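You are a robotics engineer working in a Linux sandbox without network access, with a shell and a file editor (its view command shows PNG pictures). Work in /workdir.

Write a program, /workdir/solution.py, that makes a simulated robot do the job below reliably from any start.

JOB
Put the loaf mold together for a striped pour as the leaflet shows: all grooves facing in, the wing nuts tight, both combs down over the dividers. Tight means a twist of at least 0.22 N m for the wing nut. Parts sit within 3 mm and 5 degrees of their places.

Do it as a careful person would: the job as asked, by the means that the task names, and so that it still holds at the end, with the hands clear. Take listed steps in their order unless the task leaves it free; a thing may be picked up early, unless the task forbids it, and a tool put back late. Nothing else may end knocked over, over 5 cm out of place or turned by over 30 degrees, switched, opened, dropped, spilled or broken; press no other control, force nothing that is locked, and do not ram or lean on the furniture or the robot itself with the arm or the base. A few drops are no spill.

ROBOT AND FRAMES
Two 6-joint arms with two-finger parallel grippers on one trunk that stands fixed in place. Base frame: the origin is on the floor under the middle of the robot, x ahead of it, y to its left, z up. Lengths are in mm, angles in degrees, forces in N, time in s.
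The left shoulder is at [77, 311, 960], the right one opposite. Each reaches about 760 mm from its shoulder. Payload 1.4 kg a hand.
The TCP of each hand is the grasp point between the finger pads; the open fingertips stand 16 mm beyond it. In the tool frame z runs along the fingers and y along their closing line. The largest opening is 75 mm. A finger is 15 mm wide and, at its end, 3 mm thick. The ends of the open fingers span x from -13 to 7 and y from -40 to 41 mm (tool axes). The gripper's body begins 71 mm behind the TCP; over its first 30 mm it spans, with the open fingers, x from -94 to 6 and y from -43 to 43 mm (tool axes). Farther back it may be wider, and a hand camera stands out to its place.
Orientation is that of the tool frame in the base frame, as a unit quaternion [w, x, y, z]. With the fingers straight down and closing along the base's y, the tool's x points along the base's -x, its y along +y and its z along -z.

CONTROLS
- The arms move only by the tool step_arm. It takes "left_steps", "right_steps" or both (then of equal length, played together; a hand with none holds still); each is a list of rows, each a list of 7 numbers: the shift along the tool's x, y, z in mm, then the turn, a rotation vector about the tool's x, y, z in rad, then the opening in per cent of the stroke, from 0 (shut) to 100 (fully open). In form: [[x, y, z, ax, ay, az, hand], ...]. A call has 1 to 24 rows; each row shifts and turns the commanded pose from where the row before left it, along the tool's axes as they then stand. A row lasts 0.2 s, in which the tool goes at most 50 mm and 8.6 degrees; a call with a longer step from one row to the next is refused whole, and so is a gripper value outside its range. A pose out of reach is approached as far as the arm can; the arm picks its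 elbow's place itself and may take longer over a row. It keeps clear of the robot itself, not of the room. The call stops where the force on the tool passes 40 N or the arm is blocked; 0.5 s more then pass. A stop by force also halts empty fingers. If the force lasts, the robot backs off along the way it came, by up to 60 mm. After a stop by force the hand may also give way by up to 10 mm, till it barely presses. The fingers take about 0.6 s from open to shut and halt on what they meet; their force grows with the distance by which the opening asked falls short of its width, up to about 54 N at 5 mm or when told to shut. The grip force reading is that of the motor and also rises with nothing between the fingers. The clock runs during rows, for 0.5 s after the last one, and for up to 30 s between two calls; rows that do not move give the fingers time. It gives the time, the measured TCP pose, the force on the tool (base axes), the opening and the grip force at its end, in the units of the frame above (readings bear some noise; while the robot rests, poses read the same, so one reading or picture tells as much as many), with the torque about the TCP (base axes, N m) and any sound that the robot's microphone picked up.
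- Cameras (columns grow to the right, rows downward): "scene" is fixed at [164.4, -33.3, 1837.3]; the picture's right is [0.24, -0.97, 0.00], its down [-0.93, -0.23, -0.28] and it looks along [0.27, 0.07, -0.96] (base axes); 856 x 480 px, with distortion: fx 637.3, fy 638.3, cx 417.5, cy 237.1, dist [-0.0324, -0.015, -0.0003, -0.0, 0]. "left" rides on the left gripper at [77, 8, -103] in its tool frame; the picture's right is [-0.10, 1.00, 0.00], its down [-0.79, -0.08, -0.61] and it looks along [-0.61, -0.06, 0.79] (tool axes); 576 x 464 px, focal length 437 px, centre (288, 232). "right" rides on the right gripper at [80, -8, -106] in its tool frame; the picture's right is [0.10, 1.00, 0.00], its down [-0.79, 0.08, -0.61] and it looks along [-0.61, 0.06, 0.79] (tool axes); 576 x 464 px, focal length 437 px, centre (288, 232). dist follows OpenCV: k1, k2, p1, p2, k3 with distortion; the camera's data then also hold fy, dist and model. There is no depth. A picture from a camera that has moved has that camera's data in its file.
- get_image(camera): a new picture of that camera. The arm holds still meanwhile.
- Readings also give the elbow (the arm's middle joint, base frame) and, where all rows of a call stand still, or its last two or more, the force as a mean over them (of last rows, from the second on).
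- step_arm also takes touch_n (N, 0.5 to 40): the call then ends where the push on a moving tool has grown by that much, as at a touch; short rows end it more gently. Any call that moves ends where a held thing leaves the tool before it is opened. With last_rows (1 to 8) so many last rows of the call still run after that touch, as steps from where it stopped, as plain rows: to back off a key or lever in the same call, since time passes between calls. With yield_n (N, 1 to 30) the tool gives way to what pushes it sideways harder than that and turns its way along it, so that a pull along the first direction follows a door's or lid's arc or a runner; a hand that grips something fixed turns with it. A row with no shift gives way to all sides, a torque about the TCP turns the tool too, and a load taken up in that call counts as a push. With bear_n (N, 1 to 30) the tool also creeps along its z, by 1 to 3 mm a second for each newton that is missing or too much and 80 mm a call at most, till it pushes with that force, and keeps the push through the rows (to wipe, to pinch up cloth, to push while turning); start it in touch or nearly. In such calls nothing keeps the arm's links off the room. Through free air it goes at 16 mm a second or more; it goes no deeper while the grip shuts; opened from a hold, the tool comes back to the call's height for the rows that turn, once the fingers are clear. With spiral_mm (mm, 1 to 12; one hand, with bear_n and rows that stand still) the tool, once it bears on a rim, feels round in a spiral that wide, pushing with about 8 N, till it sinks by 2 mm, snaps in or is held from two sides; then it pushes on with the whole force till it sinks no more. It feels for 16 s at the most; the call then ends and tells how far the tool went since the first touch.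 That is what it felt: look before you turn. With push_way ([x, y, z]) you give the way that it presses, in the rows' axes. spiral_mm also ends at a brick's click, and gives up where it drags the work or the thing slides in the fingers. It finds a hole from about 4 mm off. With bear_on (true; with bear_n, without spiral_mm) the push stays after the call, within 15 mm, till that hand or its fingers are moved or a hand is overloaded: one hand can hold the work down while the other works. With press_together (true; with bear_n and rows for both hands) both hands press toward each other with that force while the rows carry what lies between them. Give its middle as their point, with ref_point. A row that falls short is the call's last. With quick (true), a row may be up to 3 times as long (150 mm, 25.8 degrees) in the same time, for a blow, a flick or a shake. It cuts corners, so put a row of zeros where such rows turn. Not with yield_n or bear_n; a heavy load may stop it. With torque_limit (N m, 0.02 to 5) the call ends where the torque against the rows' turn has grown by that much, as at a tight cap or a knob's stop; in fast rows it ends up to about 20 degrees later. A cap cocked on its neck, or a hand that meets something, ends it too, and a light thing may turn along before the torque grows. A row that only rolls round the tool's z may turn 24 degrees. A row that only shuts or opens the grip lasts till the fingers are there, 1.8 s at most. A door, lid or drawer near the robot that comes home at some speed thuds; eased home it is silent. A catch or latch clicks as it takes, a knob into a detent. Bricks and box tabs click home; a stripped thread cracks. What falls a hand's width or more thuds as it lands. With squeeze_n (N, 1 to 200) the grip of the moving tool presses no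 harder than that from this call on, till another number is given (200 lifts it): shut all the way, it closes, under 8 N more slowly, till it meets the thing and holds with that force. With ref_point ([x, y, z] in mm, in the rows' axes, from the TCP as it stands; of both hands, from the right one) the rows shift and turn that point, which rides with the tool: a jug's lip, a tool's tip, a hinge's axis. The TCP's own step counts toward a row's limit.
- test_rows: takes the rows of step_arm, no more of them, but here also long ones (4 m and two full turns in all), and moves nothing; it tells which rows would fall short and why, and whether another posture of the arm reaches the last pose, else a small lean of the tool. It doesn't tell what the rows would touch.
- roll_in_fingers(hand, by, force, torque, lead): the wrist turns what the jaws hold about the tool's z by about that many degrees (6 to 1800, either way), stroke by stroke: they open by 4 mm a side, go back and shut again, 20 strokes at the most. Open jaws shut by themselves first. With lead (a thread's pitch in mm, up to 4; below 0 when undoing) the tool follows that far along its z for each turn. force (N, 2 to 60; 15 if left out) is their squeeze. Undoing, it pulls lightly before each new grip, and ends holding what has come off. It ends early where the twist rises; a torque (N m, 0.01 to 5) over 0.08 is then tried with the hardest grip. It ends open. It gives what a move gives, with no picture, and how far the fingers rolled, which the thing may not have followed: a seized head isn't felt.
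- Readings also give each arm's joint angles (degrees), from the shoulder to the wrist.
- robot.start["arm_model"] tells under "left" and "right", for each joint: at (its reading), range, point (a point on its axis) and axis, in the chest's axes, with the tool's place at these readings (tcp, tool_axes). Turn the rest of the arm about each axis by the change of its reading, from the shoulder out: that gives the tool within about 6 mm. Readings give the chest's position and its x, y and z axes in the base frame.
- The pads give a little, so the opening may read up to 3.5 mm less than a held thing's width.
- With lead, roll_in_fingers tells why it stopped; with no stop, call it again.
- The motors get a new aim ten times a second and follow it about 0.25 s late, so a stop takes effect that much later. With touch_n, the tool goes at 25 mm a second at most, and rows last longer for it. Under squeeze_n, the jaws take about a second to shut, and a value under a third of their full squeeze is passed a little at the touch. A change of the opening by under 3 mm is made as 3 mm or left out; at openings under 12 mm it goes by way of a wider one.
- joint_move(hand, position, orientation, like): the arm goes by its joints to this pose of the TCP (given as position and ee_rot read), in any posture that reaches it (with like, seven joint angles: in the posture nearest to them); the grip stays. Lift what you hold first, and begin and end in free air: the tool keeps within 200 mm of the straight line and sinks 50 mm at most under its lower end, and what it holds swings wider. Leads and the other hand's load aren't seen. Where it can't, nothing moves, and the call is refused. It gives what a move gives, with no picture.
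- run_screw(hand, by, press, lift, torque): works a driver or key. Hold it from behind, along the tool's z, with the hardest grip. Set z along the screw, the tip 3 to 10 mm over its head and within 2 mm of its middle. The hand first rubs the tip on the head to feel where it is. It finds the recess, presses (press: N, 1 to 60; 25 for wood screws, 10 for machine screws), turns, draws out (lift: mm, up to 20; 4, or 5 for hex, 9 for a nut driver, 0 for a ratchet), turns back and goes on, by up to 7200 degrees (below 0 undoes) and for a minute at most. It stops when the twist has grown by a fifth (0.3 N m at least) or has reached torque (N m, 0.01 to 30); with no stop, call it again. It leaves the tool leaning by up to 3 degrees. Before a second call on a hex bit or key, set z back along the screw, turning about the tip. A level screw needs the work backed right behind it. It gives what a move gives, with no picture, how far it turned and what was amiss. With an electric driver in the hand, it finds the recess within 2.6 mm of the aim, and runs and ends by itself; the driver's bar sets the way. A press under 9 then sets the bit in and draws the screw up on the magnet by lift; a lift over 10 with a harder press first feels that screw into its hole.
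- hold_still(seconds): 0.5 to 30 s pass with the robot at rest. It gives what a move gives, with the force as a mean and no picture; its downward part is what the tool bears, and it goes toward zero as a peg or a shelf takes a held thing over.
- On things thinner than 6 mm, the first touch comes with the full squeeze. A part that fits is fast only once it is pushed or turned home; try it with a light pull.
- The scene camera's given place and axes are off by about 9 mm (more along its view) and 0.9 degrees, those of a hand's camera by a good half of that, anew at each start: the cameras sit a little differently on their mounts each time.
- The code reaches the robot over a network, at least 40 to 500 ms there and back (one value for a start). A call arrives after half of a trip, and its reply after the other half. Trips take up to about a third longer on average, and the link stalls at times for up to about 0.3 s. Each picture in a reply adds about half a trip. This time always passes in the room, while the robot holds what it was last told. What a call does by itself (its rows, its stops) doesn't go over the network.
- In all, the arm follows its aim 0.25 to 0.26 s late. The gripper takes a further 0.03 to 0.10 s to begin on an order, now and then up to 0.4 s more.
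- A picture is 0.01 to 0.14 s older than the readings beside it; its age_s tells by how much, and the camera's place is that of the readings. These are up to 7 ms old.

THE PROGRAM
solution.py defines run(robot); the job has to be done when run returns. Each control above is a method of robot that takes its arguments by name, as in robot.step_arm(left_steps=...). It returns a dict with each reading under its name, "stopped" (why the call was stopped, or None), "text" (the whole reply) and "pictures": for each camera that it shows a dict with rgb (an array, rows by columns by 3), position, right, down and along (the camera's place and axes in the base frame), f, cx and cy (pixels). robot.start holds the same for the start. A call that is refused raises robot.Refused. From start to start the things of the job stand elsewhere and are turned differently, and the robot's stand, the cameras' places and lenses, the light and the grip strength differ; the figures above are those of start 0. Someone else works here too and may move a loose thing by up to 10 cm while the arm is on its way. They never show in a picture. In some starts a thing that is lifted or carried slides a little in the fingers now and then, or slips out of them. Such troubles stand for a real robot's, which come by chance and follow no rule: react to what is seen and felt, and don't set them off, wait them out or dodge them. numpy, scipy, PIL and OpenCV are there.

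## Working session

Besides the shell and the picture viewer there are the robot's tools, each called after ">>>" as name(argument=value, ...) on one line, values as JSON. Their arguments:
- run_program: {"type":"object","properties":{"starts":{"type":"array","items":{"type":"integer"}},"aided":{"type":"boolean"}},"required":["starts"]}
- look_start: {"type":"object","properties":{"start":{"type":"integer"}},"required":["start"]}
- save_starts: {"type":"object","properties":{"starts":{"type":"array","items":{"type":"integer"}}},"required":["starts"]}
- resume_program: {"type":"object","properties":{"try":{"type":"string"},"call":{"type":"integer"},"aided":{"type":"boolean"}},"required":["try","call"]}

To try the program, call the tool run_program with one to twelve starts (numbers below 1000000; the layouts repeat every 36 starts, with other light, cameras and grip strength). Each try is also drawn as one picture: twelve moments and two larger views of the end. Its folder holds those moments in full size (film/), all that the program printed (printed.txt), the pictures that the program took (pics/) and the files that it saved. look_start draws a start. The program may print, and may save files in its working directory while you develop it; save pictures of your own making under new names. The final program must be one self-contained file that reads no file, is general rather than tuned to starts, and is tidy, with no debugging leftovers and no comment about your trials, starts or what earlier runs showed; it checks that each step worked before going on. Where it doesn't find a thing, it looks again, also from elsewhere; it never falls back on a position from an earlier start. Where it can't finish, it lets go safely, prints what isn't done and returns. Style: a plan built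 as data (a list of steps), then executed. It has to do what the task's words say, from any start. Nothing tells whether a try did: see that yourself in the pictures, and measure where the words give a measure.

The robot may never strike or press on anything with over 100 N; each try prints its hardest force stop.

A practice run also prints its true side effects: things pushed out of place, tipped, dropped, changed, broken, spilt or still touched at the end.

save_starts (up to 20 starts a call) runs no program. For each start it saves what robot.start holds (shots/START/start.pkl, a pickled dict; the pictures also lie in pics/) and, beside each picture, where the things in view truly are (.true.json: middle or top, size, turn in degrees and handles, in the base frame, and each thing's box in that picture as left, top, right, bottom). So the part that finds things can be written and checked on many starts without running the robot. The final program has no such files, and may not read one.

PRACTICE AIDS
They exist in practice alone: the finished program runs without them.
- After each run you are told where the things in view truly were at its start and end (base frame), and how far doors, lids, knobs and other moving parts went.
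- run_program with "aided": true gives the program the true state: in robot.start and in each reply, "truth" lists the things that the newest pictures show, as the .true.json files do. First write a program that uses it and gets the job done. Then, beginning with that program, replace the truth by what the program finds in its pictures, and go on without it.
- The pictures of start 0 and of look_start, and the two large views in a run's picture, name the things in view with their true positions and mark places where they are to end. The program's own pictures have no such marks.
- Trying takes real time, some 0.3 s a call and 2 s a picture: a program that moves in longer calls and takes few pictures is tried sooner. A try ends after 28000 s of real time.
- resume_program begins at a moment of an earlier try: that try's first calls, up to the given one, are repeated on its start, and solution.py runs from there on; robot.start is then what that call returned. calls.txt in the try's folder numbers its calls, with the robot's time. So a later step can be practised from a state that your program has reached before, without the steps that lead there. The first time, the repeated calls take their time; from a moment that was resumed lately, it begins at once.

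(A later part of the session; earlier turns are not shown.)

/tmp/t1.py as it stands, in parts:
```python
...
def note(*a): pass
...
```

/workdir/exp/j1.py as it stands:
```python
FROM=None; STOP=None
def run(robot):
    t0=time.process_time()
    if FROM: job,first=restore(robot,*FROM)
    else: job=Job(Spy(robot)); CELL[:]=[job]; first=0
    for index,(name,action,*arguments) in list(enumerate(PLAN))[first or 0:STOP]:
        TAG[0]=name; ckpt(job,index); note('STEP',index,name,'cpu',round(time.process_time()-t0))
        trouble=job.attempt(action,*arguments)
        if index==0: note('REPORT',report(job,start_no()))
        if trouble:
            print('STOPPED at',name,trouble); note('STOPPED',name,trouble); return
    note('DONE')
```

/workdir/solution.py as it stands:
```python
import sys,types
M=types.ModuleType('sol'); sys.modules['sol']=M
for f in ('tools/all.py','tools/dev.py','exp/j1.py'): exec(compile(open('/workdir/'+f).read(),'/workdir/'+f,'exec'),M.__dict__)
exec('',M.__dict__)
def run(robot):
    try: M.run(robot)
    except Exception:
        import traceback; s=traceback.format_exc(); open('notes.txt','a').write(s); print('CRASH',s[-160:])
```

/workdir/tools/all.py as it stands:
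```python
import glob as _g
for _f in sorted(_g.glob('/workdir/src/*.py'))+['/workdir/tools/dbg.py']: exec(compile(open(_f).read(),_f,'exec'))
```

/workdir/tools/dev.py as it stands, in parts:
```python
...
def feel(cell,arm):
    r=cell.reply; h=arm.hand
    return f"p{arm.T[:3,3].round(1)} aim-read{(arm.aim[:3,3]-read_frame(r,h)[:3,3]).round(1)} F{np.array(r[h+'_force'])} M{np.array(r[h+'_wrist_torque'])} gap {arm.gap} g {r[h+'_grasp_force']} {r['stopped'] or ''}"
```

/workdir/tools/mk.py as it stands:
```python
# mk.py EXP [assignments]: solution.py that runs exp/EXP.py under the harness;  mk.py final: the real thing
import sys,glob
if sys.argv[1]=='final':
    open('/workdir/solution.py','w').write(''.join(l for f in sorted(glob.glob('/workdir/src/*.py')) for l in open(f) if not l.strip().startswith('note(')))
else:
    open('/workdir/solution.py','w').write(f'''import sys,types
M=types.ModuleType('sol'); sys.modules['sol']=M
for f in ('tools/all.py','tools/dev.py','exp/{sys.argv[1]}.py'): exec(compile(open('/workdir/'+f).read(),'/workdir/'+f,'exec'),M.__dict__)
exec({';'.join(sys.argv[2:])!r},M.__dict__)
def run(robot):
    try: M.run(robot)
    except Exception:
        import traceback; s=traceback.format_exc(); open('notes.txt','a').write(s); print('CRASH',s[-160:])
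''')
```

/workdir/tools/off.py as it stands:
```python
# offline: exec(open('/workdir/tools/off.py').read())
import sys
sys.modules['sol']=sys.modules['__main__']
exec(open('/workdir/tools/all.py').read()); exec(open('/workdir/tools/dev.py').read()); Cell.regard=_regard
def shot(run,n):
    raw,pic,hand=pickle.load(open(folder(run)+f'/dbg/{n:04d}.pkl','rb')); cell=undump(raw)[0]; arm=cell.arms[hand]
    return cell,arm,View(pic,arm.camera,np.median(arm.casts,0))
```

```bash
cd /workdir && cat src/h_hands.py
```

```text
# ---------------------------------------------------------------- handling

SQUEEZE = {'nut': 18, 'wings': 30, 'base': 20}
CLIP = np.array([[-13, -7, 0], [13, 7, 18]])


def flipped(kind, axis):
    return turned_about(np.eye(4), turn(axis, 180), SHAPES[kind].middle)


# The ways in which a part can fill the same box and yet differ.
FLIPS = {kind: [np.eye(4)] + [flipped(kind, axis) for axis in {'wall': (Z, X, Y), 'plate': (Z,), 'comb': (X,)}.get(kind, ())] for kind in SHAPES}


def holds(gap, width):
    return abs(gap - width + 0.5) < min(4.0, 0.75 * width)


class Lost(Trouble):
    """A thing is not where it was believed to be."""

    def __init__(self, thing):
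        super().__init__(f'lost sight of a {thing.kind}')
        self.thing = thing


class Hands(Cell):
    """Reaching, watching, taking and putting down."""

    def mark_clips(self):
        """The clips that hold plates and dividers upright stay behind when these are taken."""
        for thing in self.loose('plate') + self.loose('divider'):
            bounds = thing.shape.bounds
            if thing.T[2, 2] > 0.98 and thing.T[2, 3] < TABLE + 16 and not thing.drawn:
                clips = placed(np.array([CLIP + bounds * Y + 0.7 * end * X for end in bounds[:, 0]]), thing.T)
                if all(np.linalg.norm(clips[:, :3].mean(0) - other[:, :3].mean(0)) > 8 for other in self.fixtures):
                    self.fixtures.append(clips)

    def rise(self, arm, height, step=12.0):
        """Go straight up by this much, or as far as the arm can."""
        lift = next(h for h in [*np.arange(height, 0, -10), 0] if not h or slack(arm.tool.solve(shifted(arm.T, h * Z))) > 2)
        if lift:
            self.slide(arm, shifted(arm.T, lift * Z), step)

    def park(self, arm):
        self.travel(arm, arm.tool.solve(frame(TOOL_DOWN, [270, -340 * SIDE[arm.hand], 1030])))

    def reach(self, arm, T, opening=None, onward=(), without=()):
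        """Travel to a true pose. The other arm makes way if it is near that pose or those that follow."""
        goals = [arm.tool.solve(pose) for pose in (T, *onward)]
        if min(map(slack, goals)) < 0:
            raise Trouble('a place is out of reach')
        other = self.other(arm)
        if not other.held and min(separation(arm.boxes(q, opening), other.boxes()) for q in goals) < 30:
            self.park(other)
        try:
            self.travel(arm, goals[0], opening, without)
        except NoWay:
            if other.held:
                raise
            self.park(other)
            self.travel(arm, goals[0], opening, without)

    def expect(self, arm, *things, also=()):
        """Look, and follow these things if they have shifted a little. Gives those that were seen, of the others `also`."""
        view = self.view = self.picture(arm)
        matches = self.regard(view)
        for thing in things:
            for mm, degrees in ((3, 3), (3, 15) if thing.held and thing.kind == 'nut' else (9, 10)):
                if thing in matches and not matches[thing].good:
                    matches[thing] = self.follow(view, thing, thing.play(mm, degrees))
        return [thing for thing in (*things, *also) if thing in matches and matches[thing].good]

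    def follow(self, view, thing, S):
        """Fit a thing that may have moved by S; the belief changes only if it fits well."""
        before, solids = self.belief.P.copy(), self.solids(thing)
        self.belief.loosen(thing, S)
        found, take = self.belief.measure(view, thing, solids, Trace(view, thing.shape, thing.T, solids))
        found.good = found.support > 0.65 and found.surprise < 25 and found.seen > (15 if thing.kind == 'nut' else 35)
        note('   follow', thing.kind, round(found.support, 2), found.good and dT(thing.T, found.T))
        if found.good:
            take()
            thing.misses = 0
        else:
            self.belief.P = before
        return found

    def count_sighting(self, view, thing):
        """A view from a new place also votes on whether a loose part's ends are there, and on which way its grooves
        and notches face. True if the part turns out to face another way than was believed."""
        thing.sightings, thing.misses = thing.sightings + 1, 0
        flips, solids, eye = FLIPS[thing.kind], self.solids(thing), view.T[:3, 3]
        traces = [Trace(view, thing.shape, thing.T @ flip, solids, 3.0) for flip in flips]
        if thing.parent or not all(trace.count for trace in traces) or any(np.linalg.norm(eye - other) < 20 for other in thing.eyes):
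            return False
        thing.eyes.append(eye)
        for trace in traces:
            trace.probe(4)
        scores = [trace.weight * (trace.support() - 0.5) for trace in traces]
        reach = thing.shape.bounds[1, 0] - (5 if thing.kind == 'nut' else 1.5)
        thing.ends = thing.ends + [scores[0] @ (side * traces[0].points[:, 0] > reach) for side in BOTH]
        telling = [np.max([cdist(trace.uv, other.uv).min(1) for other in traces], 0) > 2.5 for trace in traces]
        thing.votes = thing.votes + np.array([score @ mask for score, mask in zip(scores, telling)])
        best = int(thing.votes.argmax())
        note('   votes', thing.kind, thing.votes - thing.votes[0], thing.ends)
        self.belief.reframe(thing, flips[best])
        thing.votes, thing.ends = thing.votes[best ^ np.arange(len(flips))], thing.ends[::int(round(flips[best][0, 0]))]
        return best > 0

    def viewpoints(self, arm, point, count, keep_clear=(), distance=(150, 330), rise=(15, 75)):
        """Joint readings at which the arm's camera looks at a point."""
        space = Space(arm, np.vstack([self.space(arm).obstacles, *keep_clear]))
        home, mount, found = heading(shoulder(arm.hand) - point), inv(arm.camera.local), []
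        for _ in range(count * 60):
            up = math.radians(self.rng.uniform(*rise))
            way = level(home + self.rng.normal(0, 60)) * math.cos(up) + Z * math.sin(up)
            R = axes_zy(-way, X) @ turn(Z, self.rng.uniform(0, 360)) @ turn(X, -self.rng.uniform(3, 14))
            q = arm.tool.solve(frame(R, point + way * self.rng.uniform(*distance)) @ mount)
            if slack(q) > 5 and space.room(q, STROKE, None, 26) > 25:
                found.append(q)
                if len(found) == count:
                    break
        if space.room(arm.q, STROKE, None, 26) > 20:
            found.append(arm.q)
        return found

    def watch(self, arm, things, points, keep_clear=()):
        """Bring a free hand's camera to where it best tells how these things stand at these points."""
        others = [(gripper_shape(self.other(arm).gap), self.other(arm).T)]
        fingers, prior = gripper_shape(STROKE), np.linalg.inv(spread(2, 2))

        def doubt(q):
            T = arm.tool.place(q)
            arm.lens.camera, total = Thing('camera', T @ arm.camera.local), 0.0
            for thing in things:
                solids = others + [(fingers, T)] + [(t.shape, t.T) for t in self.things if t is not thing and t.parent]
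                trace = Trace(arm.lens, thing.shape, thing.T, solids, 10.0)
                H = prior.copy()
                if trace.count:
                    weight = trace.weight / (1 + 0.16 * np.bincount(trace.edge, trace.weight))[trace.edge]
                    H += (trace.J.T * weight) @ trace.J
                for p in apply(inv(thing.T), points):
                    A = adjoint(frame(None, -p))[:3]
                    total += np.trace(A @ np.linalg.solve(H, A.T))
            return total * (0.7 if q is arm.q else 1 + np.abs(q - arm.q).sum() / 1500)

        for q in sorted(self.viewpoints(arm, np.mean(points, 0), 24, keep_clear), key=doubt)[:4]:
            try:
                if q is not arm.q:
                    self.travel(arm, q, STROKE)
                return True
            except NoWay:
                continue
        return False

    def shut(self, arm, kind):
        if kind == 'nut':
            self.send({arm: [(arm.aim, 0.0)] * 8}, squeeze_n=6)
        self.send({arm: [(arm.aim, 0.0)] * 6}, squeeze_n=SQUEEZE.get(kind, 200))

    def attach(self, arm, thing, grip):
        """The pads have centred the part between them and, unless they hold wing tips, squared it."""
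        local = inv(arm.T) @ thing.T
        if grip.width != WING_SPAN:
            across = local[:3, np.abs(grip.local[:3, 1]).argmax()]
            local = turned_about(local, onto(across * np.sign(across[1]), Y), NUT_PAD)
        local = shifted(local, -apply(local, apply(grip.local, NUT_PAD))[1] * Y)
        self.belief.put(thing, local, arm.tool, spread(0.1, 0.1))
        self.belief.loosen(thing, thing.play(1.5, 4 if thing.kind == 'nut' else 2))
        arm.held, arm.grip, arm.tries, thing.seat = thing, grip, 0, None
        arm.tool.load = KILOGRAMS[thing.kind]

    def detach(self, arm, T, parent, S):
        thing, arm.held, arm.tool.load = arm.held, None, 0.0
        self.belief.put(thing, T if parent is None else inv(parent.T) @ T, parent, S)

    def check_grip(self, arm):
        if not holds(arm.gap, arm.grip.width) or arm.squeeze < 3:
            thing = arm.held
            self.detach(arm, thing.T, None, spread(20, 30))
            raise Lost(thing)

    def ground(self, thing):
        """A nut is too small for a picture to tell its distance; the floor under it does."""
        if thing.kind == 'nut' and not thing.parent:
            self.belief.ground(thing, self.floor(thing.middle[None, :2])[0])

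    def recognise(self, arm, thing):
        """The first close look at a part that is about to be taken. True if it shows the part."""
        if not self.expect(arm, thing):
            return False
        if self.count_sighting(self.view, thing):
            raise Trouble(f'a {thing.kind} faces the other way')
        self.ground(thing)
        return True

    def come_in(self, arm, thing, grip):
        """Bring the open fingers to a part, looking on the way."""
        note('TAKE', thing.kind, arm.hand, thing.middle, 'lean', round(math.degrees(math.acos(-grip.at(thing.T)[2, 2]))), grip.way, grip.width)
        start = next((back for back in (75, 55) if self.space(arm, alone=True).fits(grip.at(thing.T, back), grip.opening, 15)), LIFT)
        self.reach(arm, grip.at(thing.T, start), grip.opening, [grip.at(thing.T)])
        if thing.held:
            self.check_grip(self.other(arm))
        nut, seen = thing.kind == 'nut', self.recognise(arm, thing)
        stops = [25 if nut else LIFT, 18 if grip.opening < grip.width + 8 else 8, 8, 8, -2.5 if grip.width == WING_SPAN and not upright(thing.T) else 0]
        for back in stops:
            if apart(arm.T, grip.at(thing.T, back))[0] < (1.5 if nut else 3):
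                continue
            if thing.misses or (not seen and back < 25):
                self.slide(arm, grip.at(thing.T, start))
                raise Lost(thing)
            if self.slide(arm, grip.at(thing.T, back), 6.0, free=back > 0, touch_n=7) and apart(arm.T, grip.at(thing.T, max(back, 0)))[0] > 3:
                note('   blocked', back, dT(grip.at(thing.T), arm.T), feel(self, arm))
                self.slide(arm, grip.at(thing.T, start))
                raise Trouble(f'the hand is blocked at a {thing.kind}')
            if back > 0 and seen:
                self.expect(arm, thing)
            elif back > 0:
                seen = self.recognise(arm, thing)
        note('   at grip', dT(grip.at(thing.T), arm.T))

    def grasp(self, arm, thing, grip):
        thing.failures += 1
        self.come_in(arm, thing, grip)
        self.shut(arm, thing.kind)
        note('   shut', feel(self, arm))
        if not holds(arm.gap, grip.width):
            self.fingers(arm, grip.opening)
            self.belief.loosen(thing, thing.play(3, 10))
            self.slide(arm, shifted(arm.T, -LIFT * thing.T[:3, :3] @ grip.way))
            raise Trouble(f'missed the grip on a {thing.kind}')
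        self.attach(arm, thing, grip)
        thing.failures -= 1

    def take(self, move):
        arm, thing = move.arm, move.thing
        self.grasp(arm, thing, move.grip)
        self.rise(arm, 45 if thing.kind == 'nut' else 55, 8.0)
        note('   lifted', feel(self, arm))
        self.check_grip(arm)
        self.expect(arm, thing)
        note('   in hand', dT(inv(move.grip.local), thing.local))

    def carry(self, arm, T, onward=()):
        """Bring the held part to T and see how it now sits in the hand."""
        thing = arm.held
        try:
            self.reach(arm, T @ inv(thing.local), None, [pose @ inv(thing.local) for pose in onward])
        finally:
            self.check_grip(arm)
        self.belief.loosen(thing, thing.play(0.7, 1))
        self.expect(arm, thing)

    def lower(self, arm, T, step=8.0, **options):
        """Move the held part straight to T."""
        stopped = self.slide(arm, T @ inv(arm.held.local), step, **options)
        self.check_grip(arm)
        return stopped

    def let_go(self, arm, T, parent, S):
        self.detach(arm, T, parent, S)
        self.go({arm: [arm.q]}, free=False)
        self.fingers(arm, arm.grip.opening, squeeze_n=200)
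        self.rise(arm, 55)

    def put_down(self, move):
        arm, thing = move.arm, move.thing
        note('PUT', thing.kind, move.rest[:3, 3])
        self.carry(arm, shifted(move.pose, LIFT * Z), [move.pose])
        self.lower(arm, shifted(move.pose, 5 * Z))
        self.slide(arm, shifted(move.pose, -(0.7 if thing.kind == 'nut' else 2.0) * Z) @ inv(thing.local), 2.0, free=False)
        note('   down', dT(move.pose, thing.T), feel(self, arm))
        self.leave(arm, move.rest, move.pose)

    def leave(self, arm, rest, pose):
        """Let go of a part that was to come down at `pose`, and see that it has come to rest."""
        thing = arm.held
        self.let_go(arm, shifted(rest, (thing.T - pose)[:3, 3] * [1, 1, 0]), None, spread(0.5, 0.5))
        self.belief.loosen(thing, thing.play(3, 10) if thing.kind == 'nut' else thing.play(1.5, 2))
        if not self.expect(arm, thing):
            raise Lost(thing)
        self.ground(thing)

    def shift(self, move):
        """Take a part and set it down where that was planned, if the hold turns out to suit."""
        self.take(move)
        onward = Planner(self, move.thing).set_down(move.arm.taken, move.rest)
        return self.put_down(onward) if onward else self.set_aside(move.arm)

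    def set_aside(self, arm):
        """Put down what the arm holds at a free place."""
        planner, take = Planner(self, arm.held), arm.taken
        move = (arm.held.kind != 'divider' and planner.stand([take]) or planner.lay([take], turn(X, 90)) or planner.lay([take], turn(X, -90))
                or planner.to_table([take], arm.held.T[:3, :3], [take]))
        if move is None:
            raise Trouble(f'no place to put a {arm.held.kind} down')
        self.put_down(move)

    def empty_hands(self, but=None):
        for arm in self.arms.values():
            if arm.held and arm.held.kind != but:
                self.set_aside(arm)

    def draw(self, move):
        """Slide a standing part along without lifting it out of its clips."""
        arm, thing = move.arm, move.thing
        note('DRAW', thing.kind, thing.middle, move.rest[:3, 3])
        stroke, thing.drawn = (move.rest - thing.T)[:3, 3], True
        self.grasp(arm, thing, move.grip)
        start = thing.T
        self.lower(arm, shifted(start, stroke + 1.5 * Z), 6.0, free=False)
        self.lower(arm, shifted(start, stroke - 2 * Z), 2.0, free=False)
        self.leave(arm, move.rest, move.pose)

    def hand_over(self, move):
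        """Hold the part out, have the other hand take it by its top, and draw back."""
        taker, giver, thing = move.arm, self.other(move.arm), move.thing
        note('HAND OVER', thing.kind, move.pose[:3, 3])
        self.carry(giver, move.pose)
        self.grasp(taker, thing, move.grip)
        giver.held, giver.tool.load = None, 0.0
        self.go({arm: [arm.q] for arm in (giver, taker)}, free=False)
        self.fingers(giver, giver.grip.opening)
        self.slide(giver, shifted(giver.T, -LIFT * thing.T[:3, :3] @ giver.grip.way), 8.0)
        self.check_grip(taker)
        self.belief.loosen(thing, thing.play(2, 3))
        self.expect(taker, thing)
        note('   in hand', dT(inv(move.grip.local), thing.local))
        self.park(giver)

    def sweep(self, move):
        """Slide a part along with the fingertips."""
        arm, thing = move.arm, move.thing
        note('SWEEP', thing.kind, thing.middle, move.rest[:3, 3])
        thing.failures += 1
        stroke = (move.pose - move.grip.at(thing.T))[:3, 3]
        self.come_in(arm, thing, move.grip)
        self.slide(arm, shifted(move.grip.at(thing.T), stroke), 5.0, free=False, touch_n=12)
        note('   swept', dT(move.pose, arm.T), feel(self, arm))
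        self.slide(arm, shifted(arm.T, -8 * unit(stroke) + 3 * Z), 4.0)
        self.rise(arm, 55)
        self.fingers(arm, STROKE if self.space(arm).room(arm.q, STROKE) > 12 else SWEEP_OPENING)
        self.belief.put(thing, move.rest, None, spread(1, 1))
        self.belief.loosen(thing, thing.play(5, 15 if thing.kind == 'nut' else 4))
        if not self.expect(arm, thing):
            raise Lost(thing)
        self.ground(thing)
```

```bash
cd /workdir && python tools/mk.py final && python -m pyflakes solution.py 2>&1 | head; python - <<'E'
import ast,re
s=open('/workdir/solution.py').read()
t=ast.parse(s)
print(len(s.splitlines()), len(s))
print([l for l in s.splitlines() if 'note(' in l or 'feel(' in l or 'dT(' in l])
E
tools/m 32_128 0 400 | cut -c1-170 | head -150
```

```text
python3.13: No module named pyflakes
2950 146281
[]
[0] STEP 0 find the parts cpu 0
[2] found base [359.63 -30.04 788.99] 40 1.0 0.89 108 6
[4] examine base [359.63 -30.04 790.99]
[22] found plate [444.42 239.39 779.3 ] -177 1.0 0.97 66 0
[24] found comb [ 407.07 -451.71 769.02] -1 1.0 0.97 81 2
[24] found board [ 367.04 -365.38 744.05] -1 1.0 0.94 107 21
[27] cover ['divider', 'comb', 'plate', 'wall', 'board', 'nut']
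[29] found divider [ 391.07 -348.35 791.7 ] -1 1.0 0.97 140 2
[29] found divider [ 393.09 -309.08 790.76] 179 1.0 0.95 142 2
[29] found comb [ 407.23 -406.93 765.88] 179 1.0 0.96 97 0
[29] examine wall [ 541.6 -287.12 787. ]
[31] examine divider [ 368.68 -270.76 792. ]
[34] found divider [ 391.38 -348.5 791.58] -1 1.0 0.98 127 3
[34] cover ['plate', 'wall', 'board', 'nut']
[36] found plate [307.51 229.27 782.36] -177 1.0 1.0 74 7
[36] found board [390.82 299.05 743.95] 93 1.0 0.92 56 6
[36] examine wall [625.19 80.19 787. ]
[39] examine wall [652.62 29.31 787. ]
[41] cover ['wall', 'nut']
[43] found wall [405.53 361.55 787. ] -175 1.0 0.98 202 3
[43] found wall [368.96 305.5 786.52] 3 1.0 0.98 137 1
[43] examine nut [633.92 -86.15 761.6 ]
[45] examine nut [ 698.89 -209.02 761.6 ]
[47] cover ['nut']
[49] examine nut [ 411.05 -318.49 761.6 ]
[51] examine nut [ 393.56 -342.01 761.6 ]
[53] found nut [ 279.15 -417.82 752.9 ] 11 0.0 0.91 50 3
[53] cover ['nut']
[55] examine nut [ 710.56 -313.63 761.6 ]
[57] examine nut [ 520.28 -325.4 761.6 ]
[59] cover ['nut']
[62] examine nut [ 214.01 -326.02 761.6 ]
[64] found nut [ 208.98 -326.11 745.46] 2 -0.48 0.9 52 7
[64] examine nut [ 329.98 -318.15 761.6 ]
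[66] cover ['nut']
[68] examine nut [ 356.22 -522.08 761.6 ]
[70] found nut [ 281.66 -479.06 753.02] 163 -0.54 0.96 44 8
[70] examine nut [ 361.37 -525.44 761.6 ]
[72] cover ['nut']
[74] examine nut [ 282.24 -479.12 761.6 ]
[76] examine nut [ 282.24 -479.12 761.6 ]
[78] found nut [ 362.87 -527.17 748.01] 144 -0.01 0.91 44 3
[78] examine plate [308.28 228.21 784.71]
[80] examine board [390.17 297.49 745.91]
[82] examine nut [ 362.88 -527.42 750.01]
[84] examine board [390.53 297.24 745.9 ]
[86] examine board [390.1 297.45 745.9 ]
[88] examine board [390.06 297.45 745.9 ]
[90] dropped board [389.95 297.44 743.9 ]
[90] cover ['board']
[92] found board [370.72 276.6 744.14] 3 1.0 0.99 141 17
[92] examine board [370.72 276.6 746.14]
[94] cover ['leaflet']
[96] examine leaflet [641.68 -74.44 792. ]
[98] found leaflet [ 626.73 -102.63 873.3 ] -96 0.88 0.95 93 5
[98] examine leaflet [ 626.73 -102.63 875.3 ]
[100] REPORT [off 10] NO-divider[ 392. -268.] nut:1/29 nut:1/30 +divider[ 391. -350.] +leaflet[628. -99.] table 172.5,-6
[100] STEP 1 stand up the wing nuts cpu 89
[100] TAKE nut right [ 279.28 -417.6 755.85] lean 20 [ 0.01 -1. 0.02] 35.0
[110] at grip [ 0.73 -0.2 -0.37 -0.04 0.08 0.05]
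[112] shut p[ 280.7 -423.9 764.9] F[ 0.1 -0.4 1.7] gap 33.6 g 15.0 
[113] lifted p[ 281.8 -423.9 808.6] F[ 0.2 -0.5 -0.9] gap 33.6 g 15.1 
[114] in hand [ 1.29 -5.18 0.91 -3.46 -2.02 0.2 ]
[114] PUT nut [484.49 123.61 740. ]
[120] down [ 0.39 0.49 -1.42 0.15 -0.11 0.14] p[480.8 119.7 764.4] F[-0.3 0.3 0.1] gap 33.6 g 15.4 
[124] follow nut 0.88 [ -3.37 10.09 0.05 -0.03 -0.22 -16.31]
[124] TAKE nut right [ 281.01 -477.01 754.32] lean 14 [ 0.05 -0.87 0.5 ] 11.5
[132] at grip [ 0.43 0.32 0.81 -0.01 0.13 0.11]
[134] shut p[ 278.4 -479.3 772.5] F[1.2 0.2 0.2] gap 8.4 g 26.6 
[135] lifted p[ 279.8 -479.1 816.9] F[-0.2 0.1 -0.8] gap 8.4 g 26.8 
[136] in hand [ -1.24 -1.5 1.03 -29.82 -0.81 -1.74]
[136] PUT nut [ 291.86 -449.27 755.65]
[140] down [ 0.92 -0.72 0.42 0.06 0.24 0.08] p[ 288. -445. 771.9] F[-0.3 -0.5 1.3] gap 8.4 g 27.3 
[144] TAKE nut right [ 288.4 -439.82 755.24] lean 24 [-0.28 -0.96 -0.01] 35.0
[151] at grip [-0.52 -1.04 0.27 -0.04 -0.05 -0.08]
[153] shut p[ 284.7 -434.9 765. ] F[-0.5 0.4 0.3] gap 33.9 g 15.2 
[154] lifted p[ 285.1 -435.1 809.7] F[ 0.7 -0.4 -1.4] gap 33.9 g 14.5 
[155] in hand [-0.11 -0.11 -0.48 0.64 1.18 0.44]
[155] PUT nut [ 285.16 -391.55 748. ]
[159] down [-0.34 0.11 -0.41 -0.31 0.2 -0.17] p[ 283. -391.3 770.3] F[-1.2 0.4 2. ] gap 33.6 g 14.6 
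[163] TAKE nut right [ 363. -527.47 747.7 ] lean 16 [ 0.02 1. -0. ] 35.0
[174] at grip [ 0.33 0.06 0.14 0.09 -0.04 -0.07]
[176] shut p[ 358.8 -532.8 756.4] F[ 0.6 -0.5 2.5] gap 34.5 g 15.3 
[177] lifted p[ 359. -532.5 799. ] F[ 0.5 -0.6 -0.8] gap 34.2 g 14.6 
[178] in hand [-0.03 3.22 -0.68 0.09 -0.14 3.51]
[178] PUT nut [ 449.22 -198.83 740. ]
[183] down [ 0.22 1.87 1.2 0.37 0.12 -0.17] p[ 449.5 -197.9 764.9] F[-0.5 -0.7 0.2] gap 34.2 g 14.8 
[187] STEP 2 draw the base within reach cpu 107
[187] TOW [ 5.63 5.14 0.3 -0.03 0.06 54. ] [ 0. 0. 0. -0. -0. -0.] [(array([78., 61.]), 0, 11), (array([-78., -61.]), 0,
[199] towed [ -9.52 15.23 -0.02 -0.06 -0.05 -17.7 ] p[304.2 58.3 829. ] F[2.5 2.2 2.9] gap 6.1 g 23.1 p[ 378.3 -128.6 82
[199] towed [ -9.52 15.23 -0.02 -0.06 -0.05 -17.7 ] p[304.2 58.3 829. ] F[2.5 2.2 2.9] gap 6.1 g 23.1 p[ 378.3 -128.6 82
[204] base [-11.51 19.34 -0. 0.06 -0.1 -21.52]
[204] TOW [ 5.16 -7.53 -0.01 0.01 0.04 18. ] [0. 0. 0. 0. 0. 0.] [(array([78., 61.]), 0, 11), (array([-78., -61.]), 0, 1
[216] towed [ -4.75 10.49 -0.02 -0.13 0.02 -12.29] p[296.5 53. 829.8] F[ 4.1 0.5 -1.6] gap 6.1 g 22.3 p[ 374.9 -132.2 82
[217] towed [-2.99 9.21 -0.02 -0.13 0.03 -6.34] p[289.1 49.4 829.3] F[ 0.9 3.4 -1.5] gap 6.1 g 22.7 p[ 384.4 -125.3 827.
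[222] base [-4.15 11.33 0.06 -0.06 0.01 -9.31]
[222] TOW [ 17.64 -18.55 -0.07 0. 0.01 12. ] [ 0. 0. 0. 0. 0. -0.] [(array([78., 61.]), 0, 11), (array([-78., -61.]), 0,
[234] towed [-9.84 16.51 -0.02 -0.07 0. -9.86] p[292.5 53.2 829.7] F[ 0.3 -0.8 0.5] gap 5.8 g 21.0 p[ 387.8 -122.6 828.8
[235] towed [-4.42 4.24 -0. -0.07 0.01 -3.51] p[295.5 53.1 829.2] F[-0.7 0. -1.4] gap 5.8 g 20.9 p[ 408.9 -111.2 826.6] 
[240] base [-6.42 5.5 -0.11 -0.11 0.03 -4.53]
[240] STEP 3 stand up the remaining wing nuts cpu 115
[240] DRAW divider [ 392.37 -309.23 791.27] [ 452.34 -311.77 748.81]
[240] TAKE divider right [ 392.37 -309.23 791.27] lean 12 [-0. -0. -1.] 3.0
[247] at grip [-0.66 -0.91 0.09 0.07 -0.21 0.11]
[248] shut p[ 387.7 -308.1 826.2] F[-0.2 0.7 1.4] gap 2.3 g 49.8 
[254] DRAW comb [ 406.53 -406.38 767.28] [ 480.58 -407.76 748.56]
[254] TAKE comb right [ 406.53 -406.38 767.28] lean 12 [-0. -0. -1.] 8.0
[261] at grip [-0.59 0.51 0.29 0.03 -0.06 0.05]
[262] shut p[ 402.7 -405.5 791.1] F[ 0.6 -0.6 0.7] gap 7.0 g 50.3 
[268] STEP 4 fit long wall 1 cpu 124
[268] TAKE wall left [369.96 304.38 784.22] lean 20 [-0. -0. -1.] 22.0
[275] at grip [0.26 0.71 0.95 0.03 0.19 0.1 ]
[276] shut p[364.9 304.3 806.7] F[-0.3 -0.9 1.8] gap 21.8 g 49.6 
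[277] lifted p[361.4 303.9 861.4] F[-1.2 -0.5 -4.6] gap 21.8 g 49.9 
[278] in hand [-0.76 0.03 0.97 -0.1 0.23 -0.02]
[278] INSERT long wall 1
[286] line up [-0.36 2.09 79.28 0.45 0.26 -0.33] 2.72
[288] line up [-1.78 -1.23 79.24 -0.32 0.48 -0.08] 2.25
[290] line up [-0.03 -0.1 79.75 -0.25 0.01 0.2 ] 0.47
[292] engage [-0.38 0.19 70.99 0.13 -0.18 -0.06] [-6.34 -5.67] p[415.2 -29.3 890.3] F[ 0.8 -0.3 -2.7] gap 21.8 g 49.7 
[294] sunk [0.21 0.91 0.39 0.45 0.02 0.1 ] [0.43 0.36] p[415.6 -30. 819.7] F[-1.5 1.8 2.3] gap 21.8 g 49.9 
[294] centre [ 0.13 -0.23 0. ]
[299] seated [ 0.16 1.11 0.21 0.15 -0.05 0.08]
[299] STEP 5 fit long wall 2 cpu 127
[299] TAKE wall left [406.91 359.55 783.75] lean 12 [-0. -0. -1.] 22.0
[306] at grip [ 0.12 -0.73 -0.57 0.04 0.02 0.18]
[307] shut p[401. 357.8 807.1] F[0.1 0.4 1.3] gap 21.8 g 49.5 
[308] lifted p[404.8 358.4 859.9] F[-0.1 -0.2 -0.9] gap 0.0 g 38.3 stopped in row 6 (left hand): the held thing left the
[308] TROUBLE lost sight of a wall
[308] RECOVER lost sight of a wall ['wall']
[314] cover ['wall']
[316] found wall [406.29 358.68 784. ] -176 1.0 0.98 206 0
[316] examine wall [406.29 358.68 786. ]
[318] TAKE wall left [406.22 358.77 783.57] lean 12 [-0. -0. -1.] 22.0
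[326] at grip [ 0.37 0.07 0.4 0.14 -0.27 0.03]
[327] shut p[400.1 358.7 806.9] F[ 0.5 -0.2 0.3] gap 21.8 g 49.9 
[328] lifted p[398.3 357.8 861. ] F[-0.7 0. -2.2] gap 21.8 g 50.1 
[329] in hand [ 0.09 -0.04 0.5 0.02 -0.46 0.07]
[329] INSERT long wall 2
[336] line up [ 0.09 0.04 81.09 -0.25 0.01 -0.14] 0.31
[338] engage [-0.21 -0.59 73.25 -0.18 0.15 -0.04] [-3.47 -4.03] p[294.2 -22.3 892.9] F[ 0. 0.7 -3.5] gap 21.8 g 50.2 
[340] sunk [ 0.11 0.25 61.44 -0.21 -0.05 0.33] [61.34 61.53] p[293.3 -22.1 881.1] F[ 0.5 -0.1 -3.2] gap 21.8 g 50.0 stop
[344] line up [ 0.74 0.24 68.53 0.15 -0.53 0.01] 0.78
[346] line up [ 0.99 0.53 68.14 0.1 -0.48 0.05] 1.17
[348] line up [ 0.77 0.82 67.92 0.15 -0.35 0.07] 1.22
[350] line up [ 0.65 1.61 67.85 0.27 0.18 0.19] 2.07
[352] engage [ 0.49 1.28 62.47 0.12 0.29 0.09] [ 0.94 -0.14] p[292.8 -21.1 882. ] F[-0.3 -0.6 -0.4] gap 21.8 g 49.9 
[354] engage [ 0.53 0.43 59.27 0.14 0.08 -0.29] [-2.66 -2.94] p[293.7 -21.2 878.8] F[-0.5 -0.6 -3.6] gap 21.8 g 50.3 
[357] sunk [ 0.48 -0.09 0.07 -0.14 -0.04 0.03] [0.01 0.14] p[293.8 -21.7 819.5] F[ 0.9 0.1 -0.1] gap 21.8 g 49.6 stopped
[357] centre [0.53 0.43 0. ]
```

```bash
cd /workdir && ls shots/20/pics shots/20; cat tools/dev.py | head -120; cat exp/t_full.py; cat exp/t_det.py
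```

```text
shots/20:
pics
start.pkl

shots/20/pics:
000_left.json
000_left.png
000_left.true.json
000_right.json
000_right.png
000_right.true.json
000_scene.json
000_scene.png
000_scene.true.json
# development harness: exec'd after the sources, inside module 'sol'
import os,copy,traceback
class Spy:
    def __init__(s,robot,n=0): s.r=robot; s.start=robot.start; s.Refused=robot.Refused; s.n=n; s.truth=robot.start.get('truth'); s.log=open('replies.txt','w')
    def __getattr__(s,k):
        f=getattr(s.r,k)
        def g(**a):
            s.n+=1; r=f(**a)
            if r.get('truth'): s.truth=r['truth']
            if k!='get_image':
                s.log.write(f"#{s.n} {k} { {x:(len(v) if isinstance(v,list) and x.endswith('steps') else v) for x,v in a.items()} }\n{r['text']}\n"); s.log.flush()
            return r
        return g
TAG=['']
def note(*a):
    with open('notes.txt','a') as f: print(f'[{CELL[0].robot.n}]' if CELL else '',*a,file=f)
CELL=[]
_regard=Cell.regard
def regard(self,view,*a,**k):
    raw=dump(self) if RAW else None
    m=_regard(self,view,*a,**k)
    os.makedirs('dbg',exist_ok=True); n=self.robot.n
    im=overlay(view,self.things,[(gripper_shape(a.gap),a.T) for a in self.arms.values()])
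    cv2.putText(im,f'{n} {view.camera.parent.hand[0] if view.camera.parent else "s"} {TAG[0]}',(3,im.shape[0]-6),0,0.5,(0,255,255),1)
    cv2.imwrite(f'dbg/{n:04d}.jpg',im,[1,88])
    if raw: pickle.dump((raw,view.picture,view.camera.parent.hand if view.camera.parent else 'scene'),open(f'dbg/{n:04d}.pkl','wb'))
    with open('looks.txt','a') as f:
        print(n,TAG[0],' '.join(f"{t.kind[:3]}{self.things.index(t)}:{x.support:.2f}/{x.seen:.0f}/{getattr(x,'surprise',0):.0f}{'' if x.good else '!'}" for t,x in m.items()),file=f)
    return m
Cell.regard=regard
RAW=True
_vinit=View.__init__
def vinit(self,picture,*a,**k): self.picture=picture; _vinit(self,picture,*a,**k)
View.__init__=vinit
def dump(cell,extra=None):
    fs={k:cell.__dict__.pop(k) for k,v in list(cell.__dict__.items()) if callable(v)}
    try: return dump0(cell,extra)
    finally: cell.__dict__.update(fs)
def dump0(cell,extra=None):
    r,rep=cell.robot,cell.reply; vw=getattr(cell,'view',None); cell.view=None; cell.robot=None; cell.reply={k:v for k,v in rep.items() if k!='pictures'}
    hs={a:a.hulls for a in cell.arms.values()}
    for a in hs: a.hulls={}
    try: return pickle.dumps((cell,extra,r.n))
    finally:
        cell.robot,cell.reply,cell.view=r,rep,vw
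        for a,h in hs.items(): a.hulls=h
def ckpt(cell,extra=None):
    os.makedirs('ckpt',exist_ok=True); open(f'ckpt/{cell.robot.n:04d}.pkl','wb').write(dump(cell,extra)); 
def undump(b):
    cell,extra,n=pickle.loads(b)
    cell.__dict__.setdefault('unseen',np.zeros((0,15))); cell.__dict__.setdefault('unknown',placed(UNSEEN,np.eye(4))); cell.__dict__.setdefault('surveyed',not len(cell.unseen))
    if 'clips' in cell.__dict__: cell.fixtures=cell.__dict__.pop('clips')
    for a in cell.arms.values(): a.__dict__.setdefault('tries',0); a.__dict__.setdefault('squeeze',20)
    for t in cell.things:
        t.__dict__.setdefault('ends',np.zeros(2)); t.__dict__.setdefault('drawn',False); t.__dict__.setdefault('eyes',[]); t.__dict__.setdefault('votes',0)
        if t.kind in SHAPES: t.shape=SHAPES[t.kind]
    return cell,extra,n
def restore(robot,run,n):
    f=folder(run)+f'/ckpt/{n:04d}.pkl'
    cell,extra,n=undump(open(f,'rb').read() if os.path.exists(f) else pickle.load(open(folder(run)+f'/dbg/{n:04d}.pkl','rb'))[0])
    cell.robot=Spy(robot,n); CELL[:]=[cell]; cell.__class__=TOP()
    for t in cell.things:
        if t.seat: t.seat=next(s for s in WALL_SEATS+PLATE_SEATS+NUT_SEATS+DIVIDER_SEATS+COMB_SEATS if s.name==t.seat.name)
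    return cell,extra
def start_no(): return int(os.getcwd().split('start')[-1].split('_')[0])
def TOP():
    c=Cell
    while c.__subclasses__(): c=c.__subclasses__()[0]
    return c
def truth_cell(robot):
    cell=TOP()(Spy(robot)); CELL[:]=[cell]
    for t in all_truth(start_no()):
        k,T=truth_pose(t)
        up=inv(frame(T[:3,:3]))
        S=spread([2,2,.3],[.1,.1,2],up) if k not in('nut',) and t['tilt']<1 else spread(2,8 if k=='nut' else 3)
        cell.add(Thing(k,T),S)
    cell.mark_clips(); cell.surveyed=True
    return cell
def report(c,s):
    out=[]; left=list(c.things); A=[];B=[]
    for t in all_truth(s):
        k,T=truth_pose(t); m=apply(T,SHAPES[k].middle)
        for x in left:
            if x.kind==k and k in('base','board','plate') and np.linalg.norm(x.middle-m)<60: A.append(m[:2]);B.append(x.middle[:2])
    A=np.array(A);B=np.array(B);a=(A-A.mean(0))@[1,1j];b=(B-B.mean(0))@[1,1j];R=turn(Z,np.degrees(np.angle((b*a.conj()).sum())));W=frame(R,[*(B.mean(0)-R[:2,:2]@A.mean(0)),0]); out.append(f'[off {np.linalg.norm(A.mean(0)-B.mean(0)):.0f}]')
    for t in all_truth(s):
        k,T=truth_pose(t); T=W@T; m=apply(T,SHAPES[k].middle)
        th=min([x for x in left if x.kind==k],key=lambda x:np.linalg.norm(x.middle-m),default=None)
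        if th is None or np.linalg.norm(th.middle-m)>25: out.append(f'NO-{k}{m[:2].round()}'); continue
        left.remove(th); d=np.linalg.norm(th.middle-m); a=min(apart(th.T,T@frame(turn(ax,180 if ax is not None else 0) if ax is not None else None))[1] for ax in (None,X,Y,Z))
        fl=k in('wall','plate','comb') and upright(T) and (not upright(th.T) or k!='comb' and th.T[:3,1]@T[:3,1]<0)
        if d>8 or a>(28 if k=='nut' else 5) or fl: out.append(f'{k}:{d:.0f}/{a:.0f}{"F" if fl else ""}')
    return ' '.join(out+[f'+{x.kind}{x.middle[:2].round()}' for x in left])+f' table {c.table.near},{c.table.right}'
def tell(cell,kind):
    cell.robot.get_image(camera='scene')
    for t in cell.robot.truth or []:
        if t['name'].endswith(kind): note('   truth',t['name'],t['centre'],'yaw',t['yaw'],'tilt',t['tilt'],t['foot_top_z'],{k:v for k,v in t.items() if k not in('name','centre','size','yaw','tilt','foot_top_z','box')})
def feel(cell,arm):
    r=cell.reply; h=arm.hand
    return f"p{arm.T[:3,3].round(1)} aim-read{(arm.aim[:3,3]-read_frame(r,h)[:3,3]).round(1)} F{np.array(r[h+'_force'])} M{np.array(r[h+'_wrist_torque'])} gap {arm.gap} g {r[h+'_grasp_force']} {r['stopped'] or ''}"
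__name__='x'
exec(open('/workdir/exp/t_base.py').read())
lean=lambda m:round(math.degrees(math.acos(min(1,-(m.thing.T@m.grip.local)[2,2]))))
show=lambda m:f'{m.arm.hand[0]}{lean(m)}({m.cost:.0f})'
def note(*a): pass
def fake(c,out):
    def take(m):
        out.append(m.thing.kind[0]+show(m)); m.thing.local,m.thing.parent=inv(m.grip.local),m.arm.tool; m.arm.held,m.arm.grip,m.arm.tries=m.thing,m.grip,0
    def put(m): out[-1]+='>'; m.thing.local,m.thing.parent,m.arm.held=m.rest,None,None
    def seat(m,s): out[-1]+='!'; m.thing.local=m.thing.nominal=m.pose; m.thing.parent,m.thing.seat,m.arm.held=c.base,s,None
    def over(m): out[-1]+=f'H({m.cost:.0f})'; c.other(m.arm).held=None; m.thing.local,m.thing.parent=inv(m.grip.local),m.arm.tool; m.arm.held,m.arm.grip,m.arm.tries=m.thing,m.grip,0
    def sweep(m): out.append(f'SWEEP{m.thing.middle[:2].round()}{(m.rest-m.thing.T)[:2,3].round()}'+show(m)); m.thing.local=m.rest
    c.take,c.put_down,c.insert,c.start_nut,c.hand_over,c.sweep=take,put,seat,seat,over,sweep
    def draw(m): out.append(f'DRAW{m.thing.kind[0]}{(m.rest-m.thing.T)[:2,3].round()}'); m.thing.local=m.rest; m.thing.drawn=True
    c.draw=draw
    c.tow=lambda site:setattr(c.base,'local',site)
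if len(sys.argv)>1 and sys.argv[0].endswith('t_full.py'):
  for s in eval(sys.argv[1]):
    c=offline_cell(s); c.surveyed=True; out=[]; t0=time.time(); fake(c,out)
    c.stand_nuts(False); out.append("|"); c.place_base(); out.append("|"); c.stand_nuts(True); out.append("|")
    for seat in SEATS:
        if not c.loose(seat.kind): out.append('?'); continue
        try: c.fit(seat)
        except Trouble as e:
            out.append(f'FAIL {e} {[t.middle.round() for t in c.loose(seat.kind)]}')
            for a in c.arms.values(): a.held=None
    print(s,c.base.T[:2,3].round(),f'{site_cost(c.base.T):.0f}',' '.join(out),f'{time.time()-t0:.0f}s',flush=True)
exec(open('/workdir/tools/off.py').read())
V=len(sys.argv)>3
def note(*a):
    if V and 'votes' not in a[0]: print(*a)
for s in eval(sys.argv[2]):
    run=f'{sys.argv[1]}_{s}'; ns=sorted(int(f[-8:-4]) for f in glob.glob(folder(run)+'/dbg/*.pkl')); t0=time.time(); ims=[]
    c=shot(run,ns[0])[0]; c.__class__=TOP(); c.table=Table(); c.table.add(scene_view(pickle.load(open(f'/workdir/shots/{s%36}/start.pkl','rb'))['pictures']['scene']),1.0); tb=[(c.table.near,c.table.right)]
    for k,n in enumerate(ns):
        raw,pic,hand=pickle.load(open(folder(run)+f'/dbg/{n:04d}.pkl','rb')); d=undump(raw)[0]
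        for h,a in c.arms.items(): c.belief.follow(a.tool,d.arms[h].q); a.gap=d.arms[h].gap; a.casts=d.arms[h].casts
        arm=c.arms[hand]; c.picture=lambda a:View(pic,a.camera,np.median(a.casts,0))
        note('view',n); c.scan(arm)
        if V: ims.append(cv2.resize(overlay(c.picture(arm),c.things,[(gripper_shape(75),arm.T)]),None,fx=.6,fy=.6,interpolation=cv2.INTER_LINEAR))
        if k in(2,8): tb.append((c.table.near,c.table.right))
        if not c.missing() and all(map(confirmed,c.things)): break
    print(s,k,report(c,s),np.array(tb).tolist(),'unsure',[(t.kind,t.sightings,t.ends.round().tolist()) for t in c.things if not confirmed(t)],c.missing(),f'{time.time()-t0:.0f}s',flush=True)
    if V: grid(ims[eval(sys.argv[3])],5)
```

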